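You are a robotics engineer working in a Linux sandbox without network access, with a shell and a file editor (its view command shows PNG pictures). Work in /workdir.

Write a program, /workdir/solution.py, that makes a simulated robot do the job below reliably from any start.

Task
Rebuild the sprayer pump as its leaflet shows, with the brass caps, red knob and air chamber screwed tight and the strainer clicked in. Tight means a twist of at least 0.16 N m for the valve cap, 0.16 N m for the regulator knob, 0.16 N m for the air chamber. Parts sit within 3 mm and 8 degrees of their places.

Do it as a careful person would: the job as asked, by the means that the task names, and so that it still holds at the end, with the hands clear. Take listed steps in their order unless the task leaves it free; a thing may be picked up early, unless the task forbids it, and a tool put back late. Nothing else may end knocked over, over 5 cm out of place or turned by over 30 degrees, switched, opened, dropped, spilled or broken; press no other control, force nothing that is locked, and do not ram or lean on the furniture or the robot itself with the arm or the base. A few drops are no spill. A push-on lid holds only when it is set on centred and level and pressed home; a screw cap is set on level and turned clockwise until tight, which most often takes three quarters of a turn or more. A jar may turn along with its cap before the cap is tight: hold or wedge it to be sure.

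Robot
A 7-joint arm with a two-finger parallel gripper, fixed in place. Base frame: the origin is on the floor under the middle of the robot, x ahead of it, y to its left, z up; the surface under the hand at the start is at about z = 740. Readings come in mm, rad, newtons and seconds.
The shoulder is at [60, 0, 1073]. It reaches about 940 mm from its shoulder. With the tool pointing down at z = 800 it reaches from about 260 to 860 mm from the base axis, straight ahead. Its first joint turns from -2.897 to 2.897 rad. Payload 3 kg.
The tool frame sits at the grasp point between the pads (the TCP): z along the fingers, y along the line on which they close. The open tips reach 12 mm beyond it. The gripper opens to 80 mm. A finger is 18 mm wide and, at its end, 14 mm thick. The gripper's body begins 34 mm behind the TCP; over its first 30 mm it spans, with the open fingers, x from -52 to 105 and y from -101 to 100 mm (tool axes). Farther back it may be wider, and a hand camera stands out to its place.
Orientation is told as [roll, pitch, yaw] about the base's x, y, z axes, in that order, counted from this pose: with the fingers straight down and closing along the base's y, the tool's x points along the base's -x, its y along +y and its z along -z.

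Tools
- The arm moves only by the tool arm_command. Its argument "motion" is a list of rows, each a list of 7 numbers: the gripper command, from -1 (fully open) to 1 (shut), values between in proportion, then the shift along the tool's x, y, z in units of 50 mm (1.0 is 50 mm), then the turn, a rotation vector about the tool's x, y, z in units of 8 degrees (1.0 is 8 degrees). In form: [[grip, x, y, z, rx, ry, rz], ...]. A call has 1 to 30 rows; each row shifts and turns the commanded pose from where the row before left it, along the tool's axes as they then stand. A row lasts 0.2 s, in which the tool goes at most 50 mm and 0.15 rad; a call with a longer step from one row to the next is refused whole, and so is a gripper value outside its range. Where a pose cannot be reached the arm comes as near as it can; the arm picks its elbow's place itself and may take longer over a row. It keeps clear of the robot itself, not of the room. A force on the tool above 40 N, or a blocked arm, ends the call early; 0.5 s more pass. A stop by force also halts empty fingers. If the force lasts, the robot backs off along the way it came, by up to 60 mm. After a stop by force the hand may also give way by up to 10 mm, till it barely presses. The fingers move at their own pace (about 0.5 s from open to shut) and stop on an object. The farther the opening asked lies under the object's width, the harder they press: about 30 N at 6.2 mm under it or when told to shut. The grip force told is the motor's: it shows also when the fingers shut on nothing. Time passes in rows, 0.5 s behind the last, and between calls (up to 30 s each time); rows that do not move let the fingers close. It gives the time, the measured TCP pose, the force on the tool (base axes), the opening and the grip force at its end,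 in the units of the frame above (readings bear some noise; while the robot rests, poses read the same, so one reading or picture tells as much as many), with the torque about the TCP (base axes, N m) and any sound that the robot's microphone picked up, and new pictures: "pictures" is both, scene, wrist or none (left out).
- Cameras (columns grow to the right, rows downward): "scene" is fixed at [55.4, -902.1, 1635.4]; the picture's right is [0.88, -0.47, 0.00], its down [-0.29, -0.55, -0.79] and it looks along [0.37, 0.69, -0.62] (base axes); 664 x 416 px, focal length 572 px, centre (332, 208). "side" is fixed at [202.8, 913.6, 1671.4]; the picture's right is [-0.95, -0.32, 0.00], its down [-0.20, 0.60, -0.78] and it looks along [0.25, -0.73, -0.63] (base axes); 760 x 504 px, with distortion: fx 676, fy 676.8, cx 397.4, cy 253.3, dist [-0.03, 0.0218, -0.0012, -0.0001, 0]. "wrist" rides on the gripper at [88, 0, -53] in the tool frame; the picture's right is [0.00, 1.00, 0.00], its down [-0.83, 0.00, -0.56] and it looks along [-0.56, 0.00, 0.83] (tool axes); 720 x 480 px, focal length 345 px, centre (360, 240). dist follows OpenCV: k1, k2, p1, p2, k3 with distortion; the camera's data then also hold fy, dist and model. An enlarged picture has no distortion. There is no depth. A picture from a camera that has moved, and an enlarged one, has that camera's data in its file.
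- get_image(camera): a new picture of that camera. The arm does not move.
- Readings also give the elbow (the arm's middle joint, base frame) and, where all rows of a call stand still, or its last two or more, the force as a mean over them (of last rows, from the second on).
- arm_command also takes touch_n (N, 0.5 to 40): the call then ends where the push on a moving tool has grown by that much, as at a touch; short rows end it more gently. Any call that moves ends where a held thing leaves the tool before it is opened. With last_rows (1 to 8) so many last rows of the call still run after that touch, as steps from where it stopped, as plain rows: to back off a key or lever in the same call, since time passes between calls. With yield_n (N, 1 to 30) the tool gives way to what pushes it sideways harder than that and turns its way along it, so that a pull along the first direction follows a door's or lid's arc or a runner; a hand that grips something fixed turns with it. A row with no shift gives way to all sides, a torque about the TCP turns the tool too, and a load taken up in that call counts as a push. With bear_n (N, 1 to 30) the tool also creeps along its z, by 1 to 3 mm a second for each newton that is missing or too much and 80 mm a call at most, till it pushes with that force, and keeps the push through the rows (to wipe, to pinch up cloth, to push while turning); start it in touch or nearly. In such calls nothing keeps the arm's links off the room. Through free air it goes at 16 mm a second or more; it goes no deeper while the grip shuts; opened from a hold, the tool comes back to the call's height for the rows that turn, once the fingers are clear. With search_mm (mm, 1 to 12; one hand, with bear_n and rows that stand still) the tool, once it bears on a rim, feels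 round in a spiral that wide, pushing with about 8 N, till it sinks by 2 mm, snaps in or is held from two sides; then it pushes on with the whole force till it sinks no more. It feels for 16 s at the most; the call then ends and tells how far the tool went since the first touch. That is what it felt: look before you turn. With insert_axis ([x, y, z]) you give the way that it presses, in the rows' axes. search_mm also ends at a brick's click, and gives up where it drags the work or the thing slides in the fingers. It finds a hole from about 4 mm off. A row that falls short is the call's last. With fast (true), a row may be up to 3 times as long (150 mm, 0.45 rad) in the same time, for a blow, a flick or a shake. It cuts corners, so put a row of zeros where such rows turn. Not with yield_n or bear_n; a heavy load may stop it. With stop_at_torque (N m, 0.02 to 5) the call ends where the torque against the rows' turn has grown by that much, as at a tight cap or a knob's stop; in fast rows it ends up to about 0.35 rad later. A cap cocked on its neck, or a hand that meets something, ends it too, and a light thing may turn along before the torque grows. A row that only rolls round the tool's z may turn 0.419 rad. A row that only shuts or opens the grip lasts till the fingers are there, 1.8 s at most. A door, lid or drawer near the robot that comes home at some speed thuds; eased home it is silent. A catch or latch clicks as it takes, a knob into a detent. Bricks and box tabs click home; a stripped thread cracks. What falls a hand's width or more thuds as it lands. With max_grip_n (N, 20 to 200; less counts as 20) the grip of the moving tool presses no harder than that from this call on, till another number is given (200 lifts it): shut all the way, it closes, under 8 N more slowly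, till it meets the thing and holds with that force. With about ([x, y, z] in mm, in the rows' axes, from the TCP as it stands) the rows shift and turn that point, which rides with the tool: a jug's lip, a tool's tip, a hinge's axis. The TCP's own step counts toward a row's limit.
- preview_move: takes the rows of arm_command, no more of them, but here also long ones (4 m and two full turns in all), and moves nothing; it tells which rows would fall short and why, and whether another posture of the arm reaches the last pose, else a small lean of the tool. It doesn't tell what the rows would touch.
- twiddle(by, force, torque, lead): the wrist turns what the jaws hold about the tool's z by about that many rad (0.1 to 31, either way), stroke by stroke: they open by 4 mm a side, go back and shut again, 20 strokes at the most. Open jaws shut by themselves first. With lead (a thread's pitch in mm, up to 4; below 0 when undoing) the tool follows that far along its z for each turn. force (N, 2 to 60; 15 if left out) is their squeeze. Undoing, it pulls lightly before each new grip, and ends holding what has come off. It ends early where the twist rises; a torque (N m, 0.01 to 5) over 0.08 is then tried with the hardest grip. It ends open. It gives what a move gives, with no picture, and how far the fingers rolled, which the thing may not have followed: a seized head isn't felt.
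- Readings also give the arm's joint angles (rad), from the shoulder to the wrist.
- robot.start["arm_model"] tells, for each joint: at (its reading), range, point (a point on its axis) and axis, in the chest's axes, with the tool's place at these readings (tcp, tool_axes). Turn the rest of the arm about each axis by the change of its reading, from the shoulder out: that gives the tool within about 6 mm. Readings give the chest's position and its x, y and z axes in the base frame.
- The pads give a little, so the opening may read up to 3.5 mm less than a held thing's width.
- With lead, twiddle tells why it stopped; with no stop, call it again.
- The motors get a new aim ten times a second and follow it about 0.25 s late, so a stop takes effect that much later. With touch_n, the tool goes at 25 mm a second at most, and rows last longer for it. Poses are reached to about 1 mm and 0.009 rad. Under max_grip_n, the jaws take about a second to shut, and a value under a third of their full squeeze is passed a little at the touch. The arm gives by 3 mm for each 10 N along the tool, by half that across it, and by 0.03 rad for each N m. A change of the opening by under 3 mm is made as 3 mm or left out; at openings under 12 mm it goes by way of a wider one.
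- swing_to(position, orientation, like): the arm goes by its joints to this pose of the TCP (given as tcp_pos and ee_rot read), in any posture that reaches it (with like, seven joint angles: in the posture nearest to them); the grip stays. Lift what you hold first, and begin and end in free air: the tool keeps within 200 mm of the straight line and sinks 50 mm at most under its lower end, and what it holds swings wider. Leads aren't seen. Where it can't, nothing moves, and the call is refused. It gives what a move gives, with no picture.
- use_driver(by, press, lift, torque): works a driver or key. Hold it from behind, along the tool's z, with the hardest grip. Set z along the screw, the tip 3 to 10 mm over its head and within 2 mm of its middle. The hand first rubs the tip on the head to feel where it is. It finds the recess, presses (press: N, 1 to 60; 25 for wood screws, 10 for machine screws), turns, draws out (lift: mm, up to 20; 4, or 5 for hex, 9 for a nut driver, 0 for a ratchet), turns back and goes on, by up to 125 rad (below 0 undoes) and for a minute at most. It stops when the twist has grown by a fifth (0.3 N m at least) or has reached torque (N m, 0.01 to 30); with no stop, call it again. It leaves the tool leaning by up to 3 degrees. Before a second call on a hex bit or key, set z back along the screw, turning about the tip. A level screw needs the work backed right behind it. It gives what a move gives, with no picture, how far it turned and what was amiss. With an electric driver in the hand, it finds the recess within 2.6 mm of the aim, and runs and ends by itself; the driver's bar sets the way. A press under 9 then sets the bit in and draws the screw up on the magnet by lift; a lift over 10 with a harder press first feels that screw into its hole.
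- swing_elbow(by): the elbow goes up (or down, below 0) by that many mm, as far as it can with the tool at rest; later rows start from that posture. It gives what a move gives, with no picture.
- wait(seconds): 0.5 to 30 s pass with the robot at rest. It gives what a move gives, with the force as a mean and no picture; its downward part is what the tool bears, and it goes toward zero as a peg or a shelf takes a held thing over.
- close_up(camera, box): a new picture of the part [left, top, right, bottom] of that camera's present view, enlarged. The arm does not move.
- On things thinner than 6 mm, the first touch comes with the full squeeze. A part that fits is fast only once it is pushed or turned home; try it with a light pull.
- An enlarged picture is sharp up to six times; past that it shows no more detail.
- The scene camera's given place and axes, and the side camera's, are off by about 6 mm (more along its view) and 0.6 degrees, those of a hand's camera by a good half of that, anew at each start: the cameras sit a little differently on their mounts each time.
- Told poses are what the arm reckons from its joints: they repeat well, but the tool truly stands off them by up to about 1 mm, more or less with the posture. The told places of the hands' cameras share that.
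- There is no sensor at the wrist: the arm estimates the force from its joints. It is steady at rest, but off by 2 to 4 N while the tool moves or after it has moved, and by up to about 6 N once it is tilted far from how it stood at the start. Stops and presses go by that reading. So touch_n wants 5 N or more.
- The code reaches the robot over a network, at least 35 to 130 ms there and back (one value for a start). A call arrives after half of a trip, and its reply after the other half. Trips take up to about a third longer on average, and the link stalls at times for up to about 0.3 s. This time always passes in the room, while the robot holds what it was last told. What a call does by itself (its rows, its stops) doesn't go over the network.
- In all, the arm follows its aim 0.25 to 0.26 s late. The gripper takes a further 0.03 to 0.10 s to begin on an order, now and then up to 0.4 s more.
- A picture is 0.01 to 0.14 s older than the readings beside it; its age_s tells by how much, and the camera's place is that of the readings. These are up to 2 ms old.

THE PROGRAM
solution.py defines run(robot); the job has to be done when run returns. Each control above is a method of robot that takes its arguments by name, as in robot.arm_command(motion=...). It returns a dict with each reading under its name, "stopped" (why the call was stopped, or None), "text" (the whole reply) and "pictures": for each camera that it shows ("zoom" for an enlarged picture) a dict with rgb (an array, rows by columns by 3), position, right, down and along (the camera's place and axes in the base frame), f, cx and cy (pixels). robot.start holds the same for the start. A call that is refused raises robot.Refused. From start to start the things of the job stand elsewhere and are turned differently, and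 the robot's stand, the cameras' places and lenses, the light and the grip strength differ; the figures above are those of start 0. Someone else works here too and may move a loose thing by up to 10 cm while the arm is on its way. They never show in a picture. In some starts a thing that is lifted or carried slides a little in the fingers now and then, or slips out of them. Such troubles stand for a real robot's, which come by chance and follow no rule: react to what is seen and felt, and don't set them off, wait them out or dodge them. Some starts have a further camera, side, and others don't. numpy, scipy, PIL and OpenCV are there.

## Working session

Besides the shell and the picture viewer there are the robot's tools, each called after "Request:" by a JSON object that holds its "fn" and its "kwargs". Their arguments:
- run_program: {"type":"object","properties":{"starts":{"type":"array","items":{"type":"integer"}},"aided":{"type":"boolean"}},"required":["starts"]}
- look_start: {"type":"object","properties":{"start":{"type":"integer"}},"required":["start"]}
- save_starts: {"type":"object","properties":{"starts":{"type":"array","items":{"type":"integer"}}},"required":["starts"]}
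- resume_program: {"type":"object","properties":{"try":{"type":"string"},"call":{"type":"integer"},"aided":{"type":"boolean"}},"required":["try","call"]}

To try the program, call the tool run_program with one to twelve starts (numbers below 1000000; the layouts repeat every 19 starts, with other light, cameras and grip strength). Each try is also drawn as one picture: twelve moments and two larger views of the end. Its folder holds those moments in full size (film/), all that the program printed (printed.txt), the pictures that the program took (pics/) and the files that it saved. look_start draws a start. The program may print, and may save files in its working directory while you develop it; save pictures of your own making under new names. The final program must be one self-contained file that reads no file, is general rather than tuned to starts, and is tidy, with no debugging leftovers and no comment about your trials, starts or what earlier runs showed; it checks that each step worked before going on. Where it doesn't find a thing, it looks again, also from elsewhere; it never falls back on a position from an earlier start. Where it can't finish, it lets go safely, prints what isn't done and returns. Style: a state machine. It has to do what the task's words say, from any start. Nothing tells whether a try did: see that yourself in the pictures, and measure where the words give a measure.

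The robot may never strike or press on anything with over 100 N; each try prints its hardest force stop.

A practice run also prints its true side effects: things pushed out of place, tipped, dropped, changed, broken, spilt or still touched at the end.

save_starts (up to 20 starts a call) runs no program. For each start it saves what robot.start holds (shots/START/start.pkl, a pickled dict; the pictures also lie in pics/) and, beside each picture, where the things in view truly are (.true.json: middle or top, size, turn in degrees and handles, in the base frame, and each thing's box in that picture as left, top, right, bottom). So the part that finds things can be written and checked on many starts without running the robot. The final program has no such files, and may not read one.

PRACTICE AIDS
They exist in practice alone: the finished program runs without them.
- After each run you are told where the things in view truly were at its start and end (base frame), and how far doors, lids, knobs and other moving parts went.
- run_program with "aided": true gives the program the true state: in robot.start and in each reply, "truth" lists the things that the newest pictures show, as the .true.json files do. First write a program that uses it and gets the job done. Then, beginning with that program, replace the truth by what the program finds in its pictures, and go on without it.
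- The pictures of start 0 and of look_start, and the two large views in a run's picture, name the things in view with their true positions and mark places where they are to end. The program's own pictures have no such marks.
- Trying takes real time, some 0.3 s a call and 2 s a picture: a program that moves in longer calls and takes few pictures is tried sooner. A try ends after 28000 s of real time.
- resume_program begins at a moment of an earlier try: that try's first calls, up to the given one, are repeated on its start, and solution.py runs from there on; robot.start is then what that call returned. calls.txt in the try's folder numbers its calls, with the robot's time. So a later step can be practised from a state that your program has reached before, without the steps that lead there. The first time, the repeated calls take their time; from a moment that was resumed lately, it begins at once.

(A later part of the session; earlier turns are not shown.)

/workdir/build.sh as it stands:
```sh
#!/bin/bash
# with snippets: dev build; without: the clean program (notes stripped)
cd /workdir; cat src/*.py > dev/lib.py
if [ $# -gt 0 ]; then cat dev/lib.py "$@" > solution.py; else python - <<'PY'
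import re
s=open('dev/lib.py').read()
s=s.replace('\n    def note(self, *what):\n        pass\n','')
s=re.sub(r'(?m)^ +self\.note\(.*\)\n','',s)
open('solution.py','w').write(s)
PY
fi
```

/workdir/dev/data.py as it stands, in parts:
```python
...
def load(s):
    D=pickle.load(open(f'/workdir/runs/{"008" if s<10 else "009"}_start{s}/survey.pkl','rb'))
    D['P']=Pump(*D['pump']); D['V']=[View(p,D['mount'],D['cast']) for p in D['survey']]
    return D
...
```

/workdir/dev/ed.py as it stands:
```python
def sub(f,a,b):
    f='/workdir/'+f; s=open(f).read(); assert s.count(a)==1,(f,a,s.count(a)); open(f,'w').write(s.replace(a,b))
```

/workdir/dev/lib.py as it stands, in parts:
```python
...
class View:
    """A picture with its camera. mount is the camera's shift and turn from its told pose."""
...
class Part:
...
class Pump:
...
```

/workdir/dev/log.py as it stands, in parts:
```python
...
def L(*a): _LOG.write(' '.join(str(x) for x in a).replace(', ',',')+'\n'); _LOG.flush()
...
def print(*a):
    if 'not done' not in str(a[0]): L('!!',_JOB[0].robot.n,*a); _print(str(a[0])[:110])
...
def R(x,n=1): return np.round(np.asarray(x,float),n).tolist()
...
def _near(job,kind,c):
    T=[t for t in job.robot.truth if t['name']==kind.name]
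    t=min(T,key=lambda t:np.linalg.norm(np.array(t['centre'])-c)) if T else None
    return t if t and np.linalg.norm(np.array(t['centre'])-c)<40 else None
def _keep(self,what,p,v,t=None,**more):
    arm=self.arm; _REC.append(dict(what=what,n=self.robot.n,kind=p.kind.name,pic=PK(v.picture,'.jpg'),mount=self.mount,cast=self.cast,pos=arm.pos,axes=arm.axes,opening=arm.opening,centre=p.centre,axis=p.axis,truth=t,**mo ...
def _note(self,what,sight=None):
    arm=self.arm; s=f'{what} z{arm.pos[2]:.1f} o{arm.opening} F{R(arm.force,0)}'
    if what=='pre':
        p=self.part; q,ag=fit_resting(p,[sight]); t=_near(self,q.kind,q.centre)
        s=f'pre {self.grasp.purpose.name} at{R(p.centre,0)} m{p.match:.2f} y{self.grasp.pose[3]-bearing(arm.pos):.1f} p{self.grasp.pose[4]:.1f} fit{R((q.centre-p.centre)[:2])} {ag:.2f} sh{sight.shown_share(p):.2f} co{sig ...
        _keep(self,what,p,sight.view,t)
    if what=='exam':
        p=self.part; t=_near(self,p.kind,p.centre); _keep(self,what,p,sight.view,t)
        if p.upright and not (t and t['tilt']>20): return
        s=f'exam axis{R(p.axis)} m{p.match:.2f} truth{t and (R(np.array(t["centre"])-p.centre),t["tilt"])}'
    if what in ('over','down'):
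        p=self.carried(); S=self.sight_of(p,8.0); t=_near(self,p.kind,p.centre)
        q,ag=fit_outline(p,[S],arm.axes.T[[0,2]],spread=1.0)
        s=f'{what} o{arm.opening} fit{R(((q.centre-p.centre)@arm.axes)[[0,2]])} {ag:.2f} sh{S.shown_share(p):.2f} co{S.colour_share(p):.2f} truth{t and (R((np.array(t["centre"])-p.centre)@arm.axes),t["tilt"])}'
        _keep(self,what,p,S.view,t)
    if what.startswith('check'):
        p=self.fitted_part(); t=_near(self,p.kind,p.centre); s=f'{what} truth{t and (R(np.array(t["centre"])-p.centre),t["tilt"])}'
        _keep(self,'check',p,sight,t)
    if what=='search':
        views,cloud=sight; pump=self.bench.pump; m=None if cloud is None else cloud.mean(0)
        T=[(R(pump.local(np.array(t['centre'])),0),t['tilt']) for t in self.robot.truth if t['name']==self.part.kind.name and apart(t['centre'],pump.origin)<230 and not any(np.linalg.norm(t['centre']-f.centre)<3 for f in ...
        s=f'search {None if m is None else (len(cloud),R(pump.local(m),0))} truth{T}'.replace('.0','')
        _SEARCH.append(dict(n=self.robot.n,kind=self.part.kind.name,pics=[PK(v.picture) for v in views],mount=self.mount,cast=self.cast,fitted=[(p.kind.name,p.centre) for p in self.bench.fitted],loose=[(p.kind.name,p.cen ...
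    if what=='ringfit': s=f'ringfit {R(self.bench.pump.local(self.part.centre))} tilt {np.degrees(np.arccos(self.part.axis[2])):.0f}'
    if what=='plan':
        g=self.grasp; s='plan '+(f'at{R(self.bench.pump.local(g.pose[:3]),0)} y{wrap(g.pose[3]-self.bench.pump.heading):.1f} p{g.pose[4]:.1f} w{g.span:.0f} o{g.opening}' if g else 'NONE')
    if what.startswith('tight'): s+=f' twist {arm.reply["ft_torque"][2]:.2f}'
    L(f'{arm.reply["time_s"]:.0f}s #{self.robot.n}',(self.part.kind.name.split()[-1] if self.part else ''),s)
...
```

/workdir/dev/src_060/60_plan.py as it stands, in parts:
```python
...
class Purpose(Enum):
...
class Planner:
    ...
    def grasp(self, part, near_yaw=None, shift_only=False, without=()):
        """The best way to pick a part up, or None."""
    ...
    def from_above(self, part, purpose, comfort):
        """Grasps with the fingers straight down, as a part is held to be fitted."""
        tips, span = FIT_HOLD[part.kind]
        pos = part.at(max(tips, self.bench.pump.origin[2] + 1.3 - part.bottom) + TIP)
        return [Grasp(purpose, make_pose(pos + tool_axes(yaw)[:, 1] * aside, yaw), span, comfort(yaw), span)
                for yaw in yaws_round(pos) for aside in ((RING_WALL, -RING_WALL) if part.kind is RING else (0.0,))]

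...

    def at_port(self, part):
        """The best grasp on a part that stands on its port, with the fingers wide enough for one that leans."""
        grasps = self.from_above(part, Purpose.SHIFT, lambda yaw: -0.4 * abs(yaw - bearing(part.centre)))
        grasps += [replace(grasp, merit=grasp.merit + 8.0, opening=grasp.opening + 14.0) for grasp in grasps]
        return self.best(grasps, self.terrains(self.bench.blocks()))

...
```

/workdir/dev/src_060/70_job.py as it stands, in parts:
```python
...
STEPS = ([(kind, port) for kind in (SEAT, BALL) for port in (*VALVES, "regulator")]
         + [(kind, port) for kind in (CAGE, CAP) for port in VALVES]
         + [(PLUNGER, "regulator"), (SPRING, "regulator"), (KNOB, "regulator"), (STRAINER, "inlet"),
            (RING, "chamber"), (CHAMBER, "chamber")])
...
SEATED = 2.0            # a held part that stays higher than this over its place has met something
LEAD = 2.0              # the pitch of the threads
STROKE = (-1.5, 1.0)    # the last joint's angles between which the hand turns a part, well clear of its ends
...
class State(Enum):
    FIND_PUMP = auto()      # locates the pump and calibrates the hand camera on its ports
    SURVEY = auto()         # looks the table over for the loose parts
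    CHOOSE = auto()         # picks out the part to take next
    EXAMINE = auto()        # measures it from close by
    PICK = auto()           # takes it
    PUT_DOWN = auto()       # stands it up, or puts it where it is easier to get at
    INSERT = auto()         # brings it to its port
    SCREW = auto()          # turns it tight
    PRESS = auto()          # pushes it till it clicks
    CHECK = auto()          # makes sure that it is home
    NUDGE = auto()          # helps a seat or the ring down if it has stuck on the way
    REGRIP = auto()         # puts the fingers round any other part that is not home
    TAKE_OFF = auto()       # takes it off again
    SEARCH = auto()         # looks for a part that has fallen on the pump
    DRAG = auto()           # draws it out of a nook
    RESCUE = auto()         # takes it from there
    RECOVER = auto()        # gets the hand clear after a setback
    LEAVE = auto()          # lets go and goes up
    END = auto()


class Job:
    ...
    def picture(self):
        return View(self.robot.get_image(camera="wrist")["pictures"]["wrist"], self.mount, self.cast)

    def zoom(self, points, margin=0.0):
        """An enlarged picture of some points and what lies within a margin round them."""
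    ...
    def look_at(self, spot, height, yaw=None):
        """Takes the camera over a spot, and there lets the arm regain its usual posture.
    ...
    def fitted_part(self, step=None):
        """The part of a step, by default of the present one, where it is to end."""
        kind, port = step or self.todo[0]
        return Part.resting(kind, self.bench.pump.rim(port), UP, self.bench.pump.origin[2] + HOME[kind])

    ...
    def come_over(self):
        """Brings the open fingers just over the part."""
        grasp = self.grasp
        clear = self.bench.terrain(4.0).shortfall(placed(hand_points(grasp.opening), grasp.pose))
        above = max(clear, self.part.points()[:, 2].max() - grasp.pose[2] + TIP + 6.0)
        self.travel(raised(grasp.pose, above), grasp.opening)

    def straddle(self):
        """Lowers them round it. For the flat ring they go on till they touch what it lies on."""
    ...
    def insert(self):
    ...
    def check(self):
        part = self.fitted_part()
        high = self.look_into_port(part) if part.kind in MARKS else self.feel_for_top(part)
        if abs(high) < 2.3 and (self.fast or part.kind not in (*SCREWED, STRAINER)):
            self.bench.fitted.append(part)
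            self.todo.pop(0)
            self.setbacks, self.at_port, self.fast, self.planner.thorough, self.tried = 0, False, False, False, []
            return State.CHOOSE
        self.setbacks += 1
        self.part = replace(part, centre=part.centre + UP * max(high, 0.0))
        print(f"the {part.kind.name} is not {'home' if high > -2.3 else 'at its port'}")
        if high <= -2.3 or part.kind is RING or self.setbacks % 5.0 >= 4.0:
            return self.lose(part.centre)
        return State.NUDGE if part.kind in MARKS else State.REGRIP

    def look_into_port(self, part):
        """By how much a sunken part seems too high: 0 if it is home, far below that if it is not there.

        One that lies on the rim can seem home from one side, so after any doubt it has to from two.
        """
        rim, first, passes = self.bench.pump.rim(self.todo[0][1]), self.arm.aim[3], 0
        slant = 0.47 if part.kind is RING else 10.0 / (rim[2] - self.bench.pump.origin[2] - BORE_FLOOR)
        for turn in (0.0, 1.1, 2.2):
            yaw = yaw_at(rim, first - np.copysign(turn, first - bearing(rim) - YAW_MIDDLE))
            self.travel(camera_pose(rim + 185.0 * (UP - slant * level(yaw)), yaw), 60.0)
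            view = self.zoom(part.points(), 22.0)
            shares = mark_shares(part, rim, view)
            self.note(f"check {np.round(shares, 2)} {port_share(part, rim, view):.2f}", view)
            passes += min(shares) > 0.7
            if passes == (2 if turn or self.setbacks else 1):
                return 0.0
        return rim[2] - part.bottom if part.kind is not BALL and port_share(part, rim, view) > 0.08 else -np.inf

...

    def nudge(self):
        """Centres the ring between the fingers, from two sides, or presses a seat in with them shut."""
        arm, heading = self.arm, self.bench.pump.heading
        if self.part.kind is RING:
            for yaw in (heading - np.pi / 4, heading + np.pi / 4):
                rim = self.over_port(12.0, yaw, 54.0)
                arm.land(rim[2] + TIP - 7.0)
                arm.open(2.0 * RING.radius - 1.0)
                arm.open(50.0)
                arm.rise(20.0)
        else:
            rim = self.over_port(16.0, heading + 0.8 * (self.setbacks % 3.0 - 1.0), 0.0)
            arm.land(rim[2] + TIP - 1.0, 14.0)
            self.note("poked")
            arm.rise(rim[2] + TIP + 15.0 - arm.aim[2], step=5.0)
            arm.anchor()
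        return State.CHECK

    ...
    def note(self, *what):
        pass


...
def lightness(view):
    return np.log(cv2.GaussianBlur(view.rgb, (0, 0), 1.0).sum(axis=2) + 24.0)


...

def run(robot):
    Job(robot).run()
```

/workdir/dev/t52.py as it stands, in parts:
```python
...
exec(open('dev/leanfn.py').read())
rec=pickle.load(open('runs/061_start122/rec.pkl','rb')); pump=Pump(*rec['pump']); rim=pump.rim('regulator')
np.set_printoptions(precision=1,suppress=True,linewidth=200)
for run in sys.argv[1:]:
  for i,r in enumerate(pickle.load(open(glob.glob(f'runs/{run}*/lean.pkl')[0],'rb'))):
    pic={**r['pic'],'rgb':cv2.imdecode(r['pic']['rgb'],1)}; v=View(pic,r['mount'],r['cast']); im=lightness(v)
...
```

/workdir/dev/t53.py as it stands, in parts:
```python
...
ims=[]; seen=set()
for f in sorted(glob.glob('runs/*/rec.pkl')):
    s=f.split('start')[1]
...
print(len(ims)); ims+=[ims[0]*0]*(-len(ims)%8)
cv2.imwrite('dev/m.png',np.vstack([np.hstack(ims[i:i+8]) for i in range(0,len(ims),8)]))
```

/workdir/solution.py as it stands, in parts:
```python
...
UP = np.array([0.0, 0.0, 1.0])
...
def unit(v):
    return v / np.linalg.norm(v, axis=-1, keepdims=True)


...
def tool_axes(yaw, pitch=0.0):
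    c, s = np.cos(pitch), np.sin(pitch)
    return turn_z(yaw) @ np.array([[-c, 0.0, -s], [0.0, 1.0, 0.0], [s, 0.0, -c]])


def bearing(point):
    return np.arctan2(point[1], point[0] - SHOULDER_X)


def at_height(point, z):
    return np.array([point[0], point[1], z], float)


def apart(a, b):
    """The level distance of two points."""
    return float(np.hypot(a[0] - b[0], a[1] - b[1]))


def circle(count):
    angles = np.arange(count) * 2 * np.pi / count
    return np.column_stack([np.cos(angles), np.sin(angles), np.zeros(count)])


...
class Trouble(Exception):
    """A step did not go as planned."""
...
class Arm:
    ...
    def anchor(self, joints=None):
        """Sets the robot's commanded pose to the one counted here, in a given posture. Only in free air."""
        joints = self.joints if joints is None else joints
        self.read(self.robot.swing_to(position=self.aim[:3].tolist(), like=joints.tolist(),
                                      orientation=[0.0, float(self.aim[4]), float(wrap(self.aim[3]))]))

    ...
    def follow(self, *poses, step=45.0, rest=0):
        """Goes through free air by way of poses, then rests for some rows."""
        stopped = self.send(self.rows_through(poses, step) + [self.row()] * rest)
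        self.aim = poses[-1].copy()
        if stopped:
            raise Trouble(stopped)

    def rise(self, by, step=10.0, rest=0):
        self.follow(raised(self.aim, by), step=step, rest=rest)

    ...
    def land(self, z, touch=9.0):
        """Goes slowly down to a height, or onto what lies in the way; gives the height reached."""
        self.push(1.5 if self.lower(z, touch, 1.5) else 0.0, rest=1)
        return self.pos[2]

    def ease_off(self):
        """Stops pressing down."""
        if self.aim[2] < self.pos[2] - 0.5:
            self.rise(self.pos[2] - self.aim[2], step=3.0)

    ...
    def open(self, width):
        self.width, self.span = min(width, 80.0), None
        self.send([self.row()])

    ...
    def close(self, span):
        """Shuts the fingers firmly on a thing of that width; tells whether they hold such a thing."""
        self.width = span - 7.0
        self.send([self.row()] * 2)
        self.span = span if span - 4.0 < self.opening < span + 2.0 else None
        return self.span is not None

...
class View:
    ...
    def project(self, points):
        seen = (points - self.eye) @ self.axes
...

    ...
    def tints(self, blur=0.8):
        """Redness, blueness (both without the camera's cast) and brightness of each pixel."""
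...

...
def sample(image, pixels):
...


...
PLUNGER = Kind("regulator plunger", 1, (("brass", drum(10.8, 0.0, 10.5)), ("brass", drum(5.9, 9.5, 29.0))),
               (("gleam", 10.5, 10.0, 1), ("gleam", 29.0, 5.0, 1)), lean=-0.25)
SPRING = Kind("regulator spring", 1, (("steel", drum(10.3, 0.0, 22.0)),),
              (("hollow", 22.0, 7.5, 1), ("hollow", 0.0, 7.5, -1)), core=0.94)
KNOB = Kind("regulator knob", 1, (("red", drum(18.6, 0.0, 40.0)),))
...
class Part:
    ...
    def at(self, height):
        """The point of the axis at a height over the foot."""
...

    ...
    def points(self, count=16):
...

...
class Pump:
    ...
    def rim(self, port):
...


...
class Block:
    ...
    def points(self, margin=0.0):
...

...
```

```bash
cd /workdir && head -12 dev/ringdrop.py | cut -c1-220; tail -30 runs/048_start100/solution.py | grep -n "todo" | cut -c1-200; python - <<'E'
import sys; sys.path.insert(0,'dev')
from ed import sub
J='src/70_job.py'
sub(J,'''LEAD = 2.0 ''','''LEANS = (0.075, 0.125)  # the lean of the plunger and spring that is aimed for, and the most that will do
LEAD = 2.0 ''')
sub(J,'''    NUDGE = auto() ''','''    STRAIGHTEN = auto()     # sets the plunger and its spring upright
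    NUDGE = auto() ''')
sub(J,'''            self.bench.fitted.append(part)
            self.todo.pop(0)
            self.setbacks, self.at_port, self.fast, self.planner.thorough, self.tried = 0, False, False, False, []
            return State.CHOOSE
        self.setbacks += 1
        self.part = replace''','''            return State.STRAIGHTEN if part.kind is SPRING else self.tick_off()
        self.setbacks += 1
        self.part = replace''')
sub(J,'''    def look_into_port(self, part):
''','''    def tick_off(self):
        """Ends the present step; gives the state in which the next one begins."""
        self.bench.fitted.append(self.fitted_part())
        self.todo.pop(0)
        self.setbacks, self.at_port, self.fast, self.planner.thorough, self.tried = 0, False, False, False, []
        return State.CHOOSE

    def look_into_port(self, part):
''')
sub(J,'''    def nudge(self):
''','''    def straighten(self):
        """The plunger tips over on the ball till it meets the bore, unless it is slid up to the bore on that side."""
        arm, plunger = self.arm, self.fitted_part((PLUNGER, "regulator"))
        self.look_at(plunger.at(PLUNGER.height), 130.0)
        view = self.zoom(plunger.points(), 9.0)
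        self.note("lean", view)
        lean, side = lean_of(plunger, self.bench.pump.rim("regulator"), view)
        if lean < np.interp(self.setbacks, (2.0, 8.0), LEANS):
            return self.tick_off()
        self.setbacks += 1
        self.part = self.fitted_part()
        self.grasp = self.planner.at_port(self.part, side)
        if self.grasp is None:
            raise Trouble("there is no room for the fingers round the spring")
        self.come_over()
        self.straddle()
        if not arm.close(self.grasp.span):
            raise Trouble("the fingers hold no spring")
        arm.land(self.grasp.pose[2] - 3.5, 6.0)     # pressed down, the spring levels the plunger and takes it along
        arm.follow(arm.aim + (*side * 3.5, 0.0, 0.0), step=1.0, rest=1)
        arm.ease_off()
        arm.open(self.grasp.opening)
        arm.rise(25.0)
        arm.anchor()
        return State.STRAIGHTEN

    def nudge(self):
''')
sub(J,'''def run(robot):
''','''def find_edge(image, view, middle, radius, reach):
    """The middle of a level circle near a point, across which an image falls outward, and how clear it is, up to 1."""
    for step in (0.4, 0.1):
        ticks = np.arange(-reach, reach + step / 2, step)
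        middles = middle + np.array([(x, y, 0.0) for x in ticks for y in ticks])
        inner, outer = (sample(image, view.project(middles[:, None] + (radius + by) * circle(48))) for by in (-0.4, 0.4))
        scores = np.tanh((inner - outer) / 0.3).mean(axis=1)
        middle, reach = middles[scores.argmax()], step
    return middle, scores.max()


def lean_of(plunger, rim, view):
    """By what angle the plunger leans, and to which side, going by the end of its stem in the middle of the spring."""
    yellowness = -view.tints()[1]
    end, end_seen = find_edge(lightness(view), view, plunger.at(PLUNGER.height), 4.6, 7.0)
    neck, neck_seen = find_edge(yellowness, view, rim, 14.45, 2.4)
    face, coil = (np.median(sample(yellowness, view.project(end + radius * circle(48)))) for radius in (5.2, 9.3))
    if min(end_seen, neck_seen) < 0.45 or coil > face - 0.15:
        raise Trouble("the spring is not to be seen round the plunger")
    return (apart(end, neck) - 0.55) / (end[2] - neck[2]), unit(at_height(end - neck, 0.0) + 1e-9)


def run(robot):
''')
sub('src/60_plan.py','''    def at_port(self, part):
        """The best grasp on a part that stands on its port, with the fingers wide enough for one that leans."""
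        grasps = self.from_above(part, Purpose.SHIFT, lambda yaw: -0.4 * abs(yaw - bearing(part.centre)))
''','''    def at_port(self, part, side=np.zeros(3)):
        """The best grasp on a part that stands or leans on its port; with a finger on a certain side, if given."""
        def comfort(yaw):
            return 30.0 * abs(tool_axes(yaw)[:, 1] @ side) - 0.4 * abs(yaw - bearing(part.centre))

        grasps = self.from_above(part, Purpose.SHIFT, comfort)
''')
sub('dev/log.py','''    if what=='ringfit':''','''    if what=='lean':
        p=self.fitted_part((PLUNGER,'regulator')); q=self.fitted_part((SPRING,'regulator')); t=_near(self,PLUNGER,p.centre); u=_near(self,SPRING,p.centre)
        _keep(self,what,p,sight,t,spring=u,rim=self.bench.pump.rim('regulator'))
        try: a,side=lean_of(p,self.bench.pump.rim('regulator'),sight)
        except Trouble: a,side=np.nan,UP
        s=f'LEAN {np.degrees(a):.1f} {R(side[:2])} truth{t and t["tilt"]} {u and (R(np.array(u["centre"])-q.centre),u["tilt"])}'
    if what=='ringfit':''')
E
cat > dev/short.py <<'E'
# dev: only the regulator's steps; the other parts stay on the table and count as loose
def setup(job):
    job.todo=[s for s in STEPS if s[1]=='regulator']
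    tick=job.tick_off
    def ticked():
        step=job.todo[0]; state=tick()
        if step[0] is KNOB:
            p=job.fitted_part((SPRING,'regulator')); job.look_at(p.centre,190.0); job.picture(); t=_near(job,SPRING,p.centre)
            L('LEAN after knob',t and (R(np.array(t['centre'])-p.centre),t['tilt']))
        return state
    job.tick_off=ticked
E
./build.sh dev/log.py dev/short.py; awk 'length>120' src/*.py
```

```text
# ---- test: fit knob and strainer only, then drop the ring again and again on the way to its port
def setup(job):
    rng=np.random.default_rng(job.seed); insert=job.insert; n=[0]
    job.todo[:]=[(KNOB,'regulator'),(STRAINER,'inlet'),(RING,'chamber')]
    SPOTS=[(rng.uniform(15,30),rng.uniform(-34,-24)),(rng.uniform(-10,5),rng.uniform(-120,-108)),(rng.uniform(55,66),rng.uniform(-42,-25)),(rng.uniform(30,50),rng.uniform(-118,-104)),(rng.uniform(24,44),rng.uniform(-22,-
    def f():
        key=job.todo[0]; arm=job.arm
        if key[0] is RING and n[0]<len(SPOTS):
            pump=job.bench.pump
            if n[0]==0: job.bench.fitted+=[job.fitted_part((CAP,p)) for p in VALVES]
            spot=pump.place((*SPOTS[n[0]],0)); n[0]+=1; yaw=yaw_at(spot,pump.heading-1.57)
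9:    L('END',len(job.todo))
16:    job.todo[:]=[(KNOB,'regulator'),(STRAINER,'inlet'),(RING,'chamber')]
19:        key=job.todo[0]; arm=job.arm
        inner, outer = (sample(image, view.project(middles[:, None] + (radius + by) * circle(48))) for by in (-0.4, 0.4))
```

```bash
cd /workdir && python - <<'E'
import sys; sys.path.insert(0,'dev')
from ed import sub
sub('src/70_job.py','''        middles = middle + np.array([(x, y, 0.0) for x in ticks for y in ticks])
        inner, outer = (sample(image, view.project(middles[:, None] + (radius + by) * circle(48))) for by in (-0.4, 0.4))
        scores = np.tanh((inner - outer) / 0.3).mean(axis=1)
        middle, reach = middles[scores.argmax()], step
''','''        middles = middle + np.array([[(x, y, 0.0)] for x in ticks for y in ticks])
        inner, outer = (sample(image, view.project(middles + (radius + by) * circle(48))) for by in (-0.4, 0.4))
        scores = np.tanh((inner - outer) / 0.3).mean(axis=1)
        middle, reach = middles[scores.argmax(), 0], step
''')
E
./build.sh dev/log.py dev/short.py; awk 'length>120' src/*.py
cat > dev/t54.py <<'E'
import sys,pickle,glob; sys.path.insert(0,'dev')
from lib import *
rec=pickle.load(open('runs/061_start122/rec.pkl','rb')); rim0=Pump(*rec['pump']).rim('regulator')
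ims=[]
for run in sys.argv[1:]:
 for d in sorted(glob.glob(f'runs/{run}*')):
  R=pickle.load(open(d+'/lean.pkl','rb')) if glob.glob(d+'/lean.pkl') else [r for r in pickle.load(open(d+'/rec.pkl','rb'))['rec'] if r['what']=='lean']
  out=[]
  for r in R[:8]:
    pic={**r['pic'],'rgb':cv2.imdecode(r['pic']['rgb'],1)}; view=View(pic,r['mount'],r['cast']); rim=r.get('rim',rim0); p=Part(PLUNGER,r['centre'],UP)
    y=-view.tints()[1]; end,a=find_edge(lightness(view),view,p.at(29),4.6,7.0); neck,b=find_edge(y,view,rim,14.45,2.4)
    v=[np.median(sample(y,view.project(end+q*circle(48)))) for q in (5.2,9.3)]
    out.append(f"{r['truth']['tilt']}/{np.degrees((apart(end,neck)-.55)/17.8):.1f} q{a:.2f},{b:.2f} y{v[0]:.2f},{v[1]:.2f}")
    im=cv2.resize(np.ascontiguousarray(pic['rgb'][...,::-1]),(300,200)); cv2.putText(im,d[-3:]+' '+out[-1].split()[0],(3,18),0,0.6,(255,0,0),2); ims.append(im)
  print(d[5:],' | '.join(out))
ims=ims[:25]; ims+=[ims[0]*0]*(-len(ims)%5)
cv2.imwrite('dev/m.png',np.vstack([np.hstack(ims[i:i+5]) for i in range(0,len(ims),5)]))
E
python dev/t54.py 064 065 066
```

```text
064_start122 5/5.2 q0.96,0.99 y0.88,0.75 | 3/3.1 q0.97,0.99 y0.89,0.95 | 4/4.0 q0.97,0.99 y0.88,1.00 | 2/1.6 q0.97,0.99 y0.88,1.07 | 6/5.7 q0.94,0.99 y0.89,0.78 | 4/4.0 q0.97,0.99 y0.88,0.97 | 7/7.7 q0.96,0.99 y0.89,0.82 | 4/4.3 q0.90,0.99 y0.89,0.80
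065_start122 8/7.7 q0.98,0.82 y0.87,0.12 | 5/4.4 q0.96,0.97 y0.87,0.13 | 6/5.7 q0.97,0.86 y0.88,0.12 | 7/6.4 q0.98,0.81 y0.89,0.13 | 10/11.5 q0.96,0.76 y0.87,0.11 | 7/6.7 q0.97,0.87 y0.88,0.11 | 6/5.7 q0.98,0.88 y0.88,0.11 | 7/6.2 q0.98,0.93 y0.88,0.10
066_start122 7/7.0 q0.98,0.86 y0.87,0.11 | 6/5.7 q0.96,0.88 y0.86,0.11 | 3/2.7 q0.98,0.99 y0.87,0.15 | 3/3.4 q0.99,0.97 y0.88,0.14 | 8/8.4 q0.95,0.79 y0.86,0.11 | 4/3.8 q0.95,0.94 y0.87,0.14 | 4/4.0 q0.96,0.97 y0.86,0.13 | 7/6.5 q0.99,0.91 y0.90,0.11
```

```bash
cd /workdir && sed -i 's/coil > face - 0.15/coil > face - 0.35/' src/70_job.py && ./build.sh dev/log.py dev/short.py
```

```text
(no output)
```

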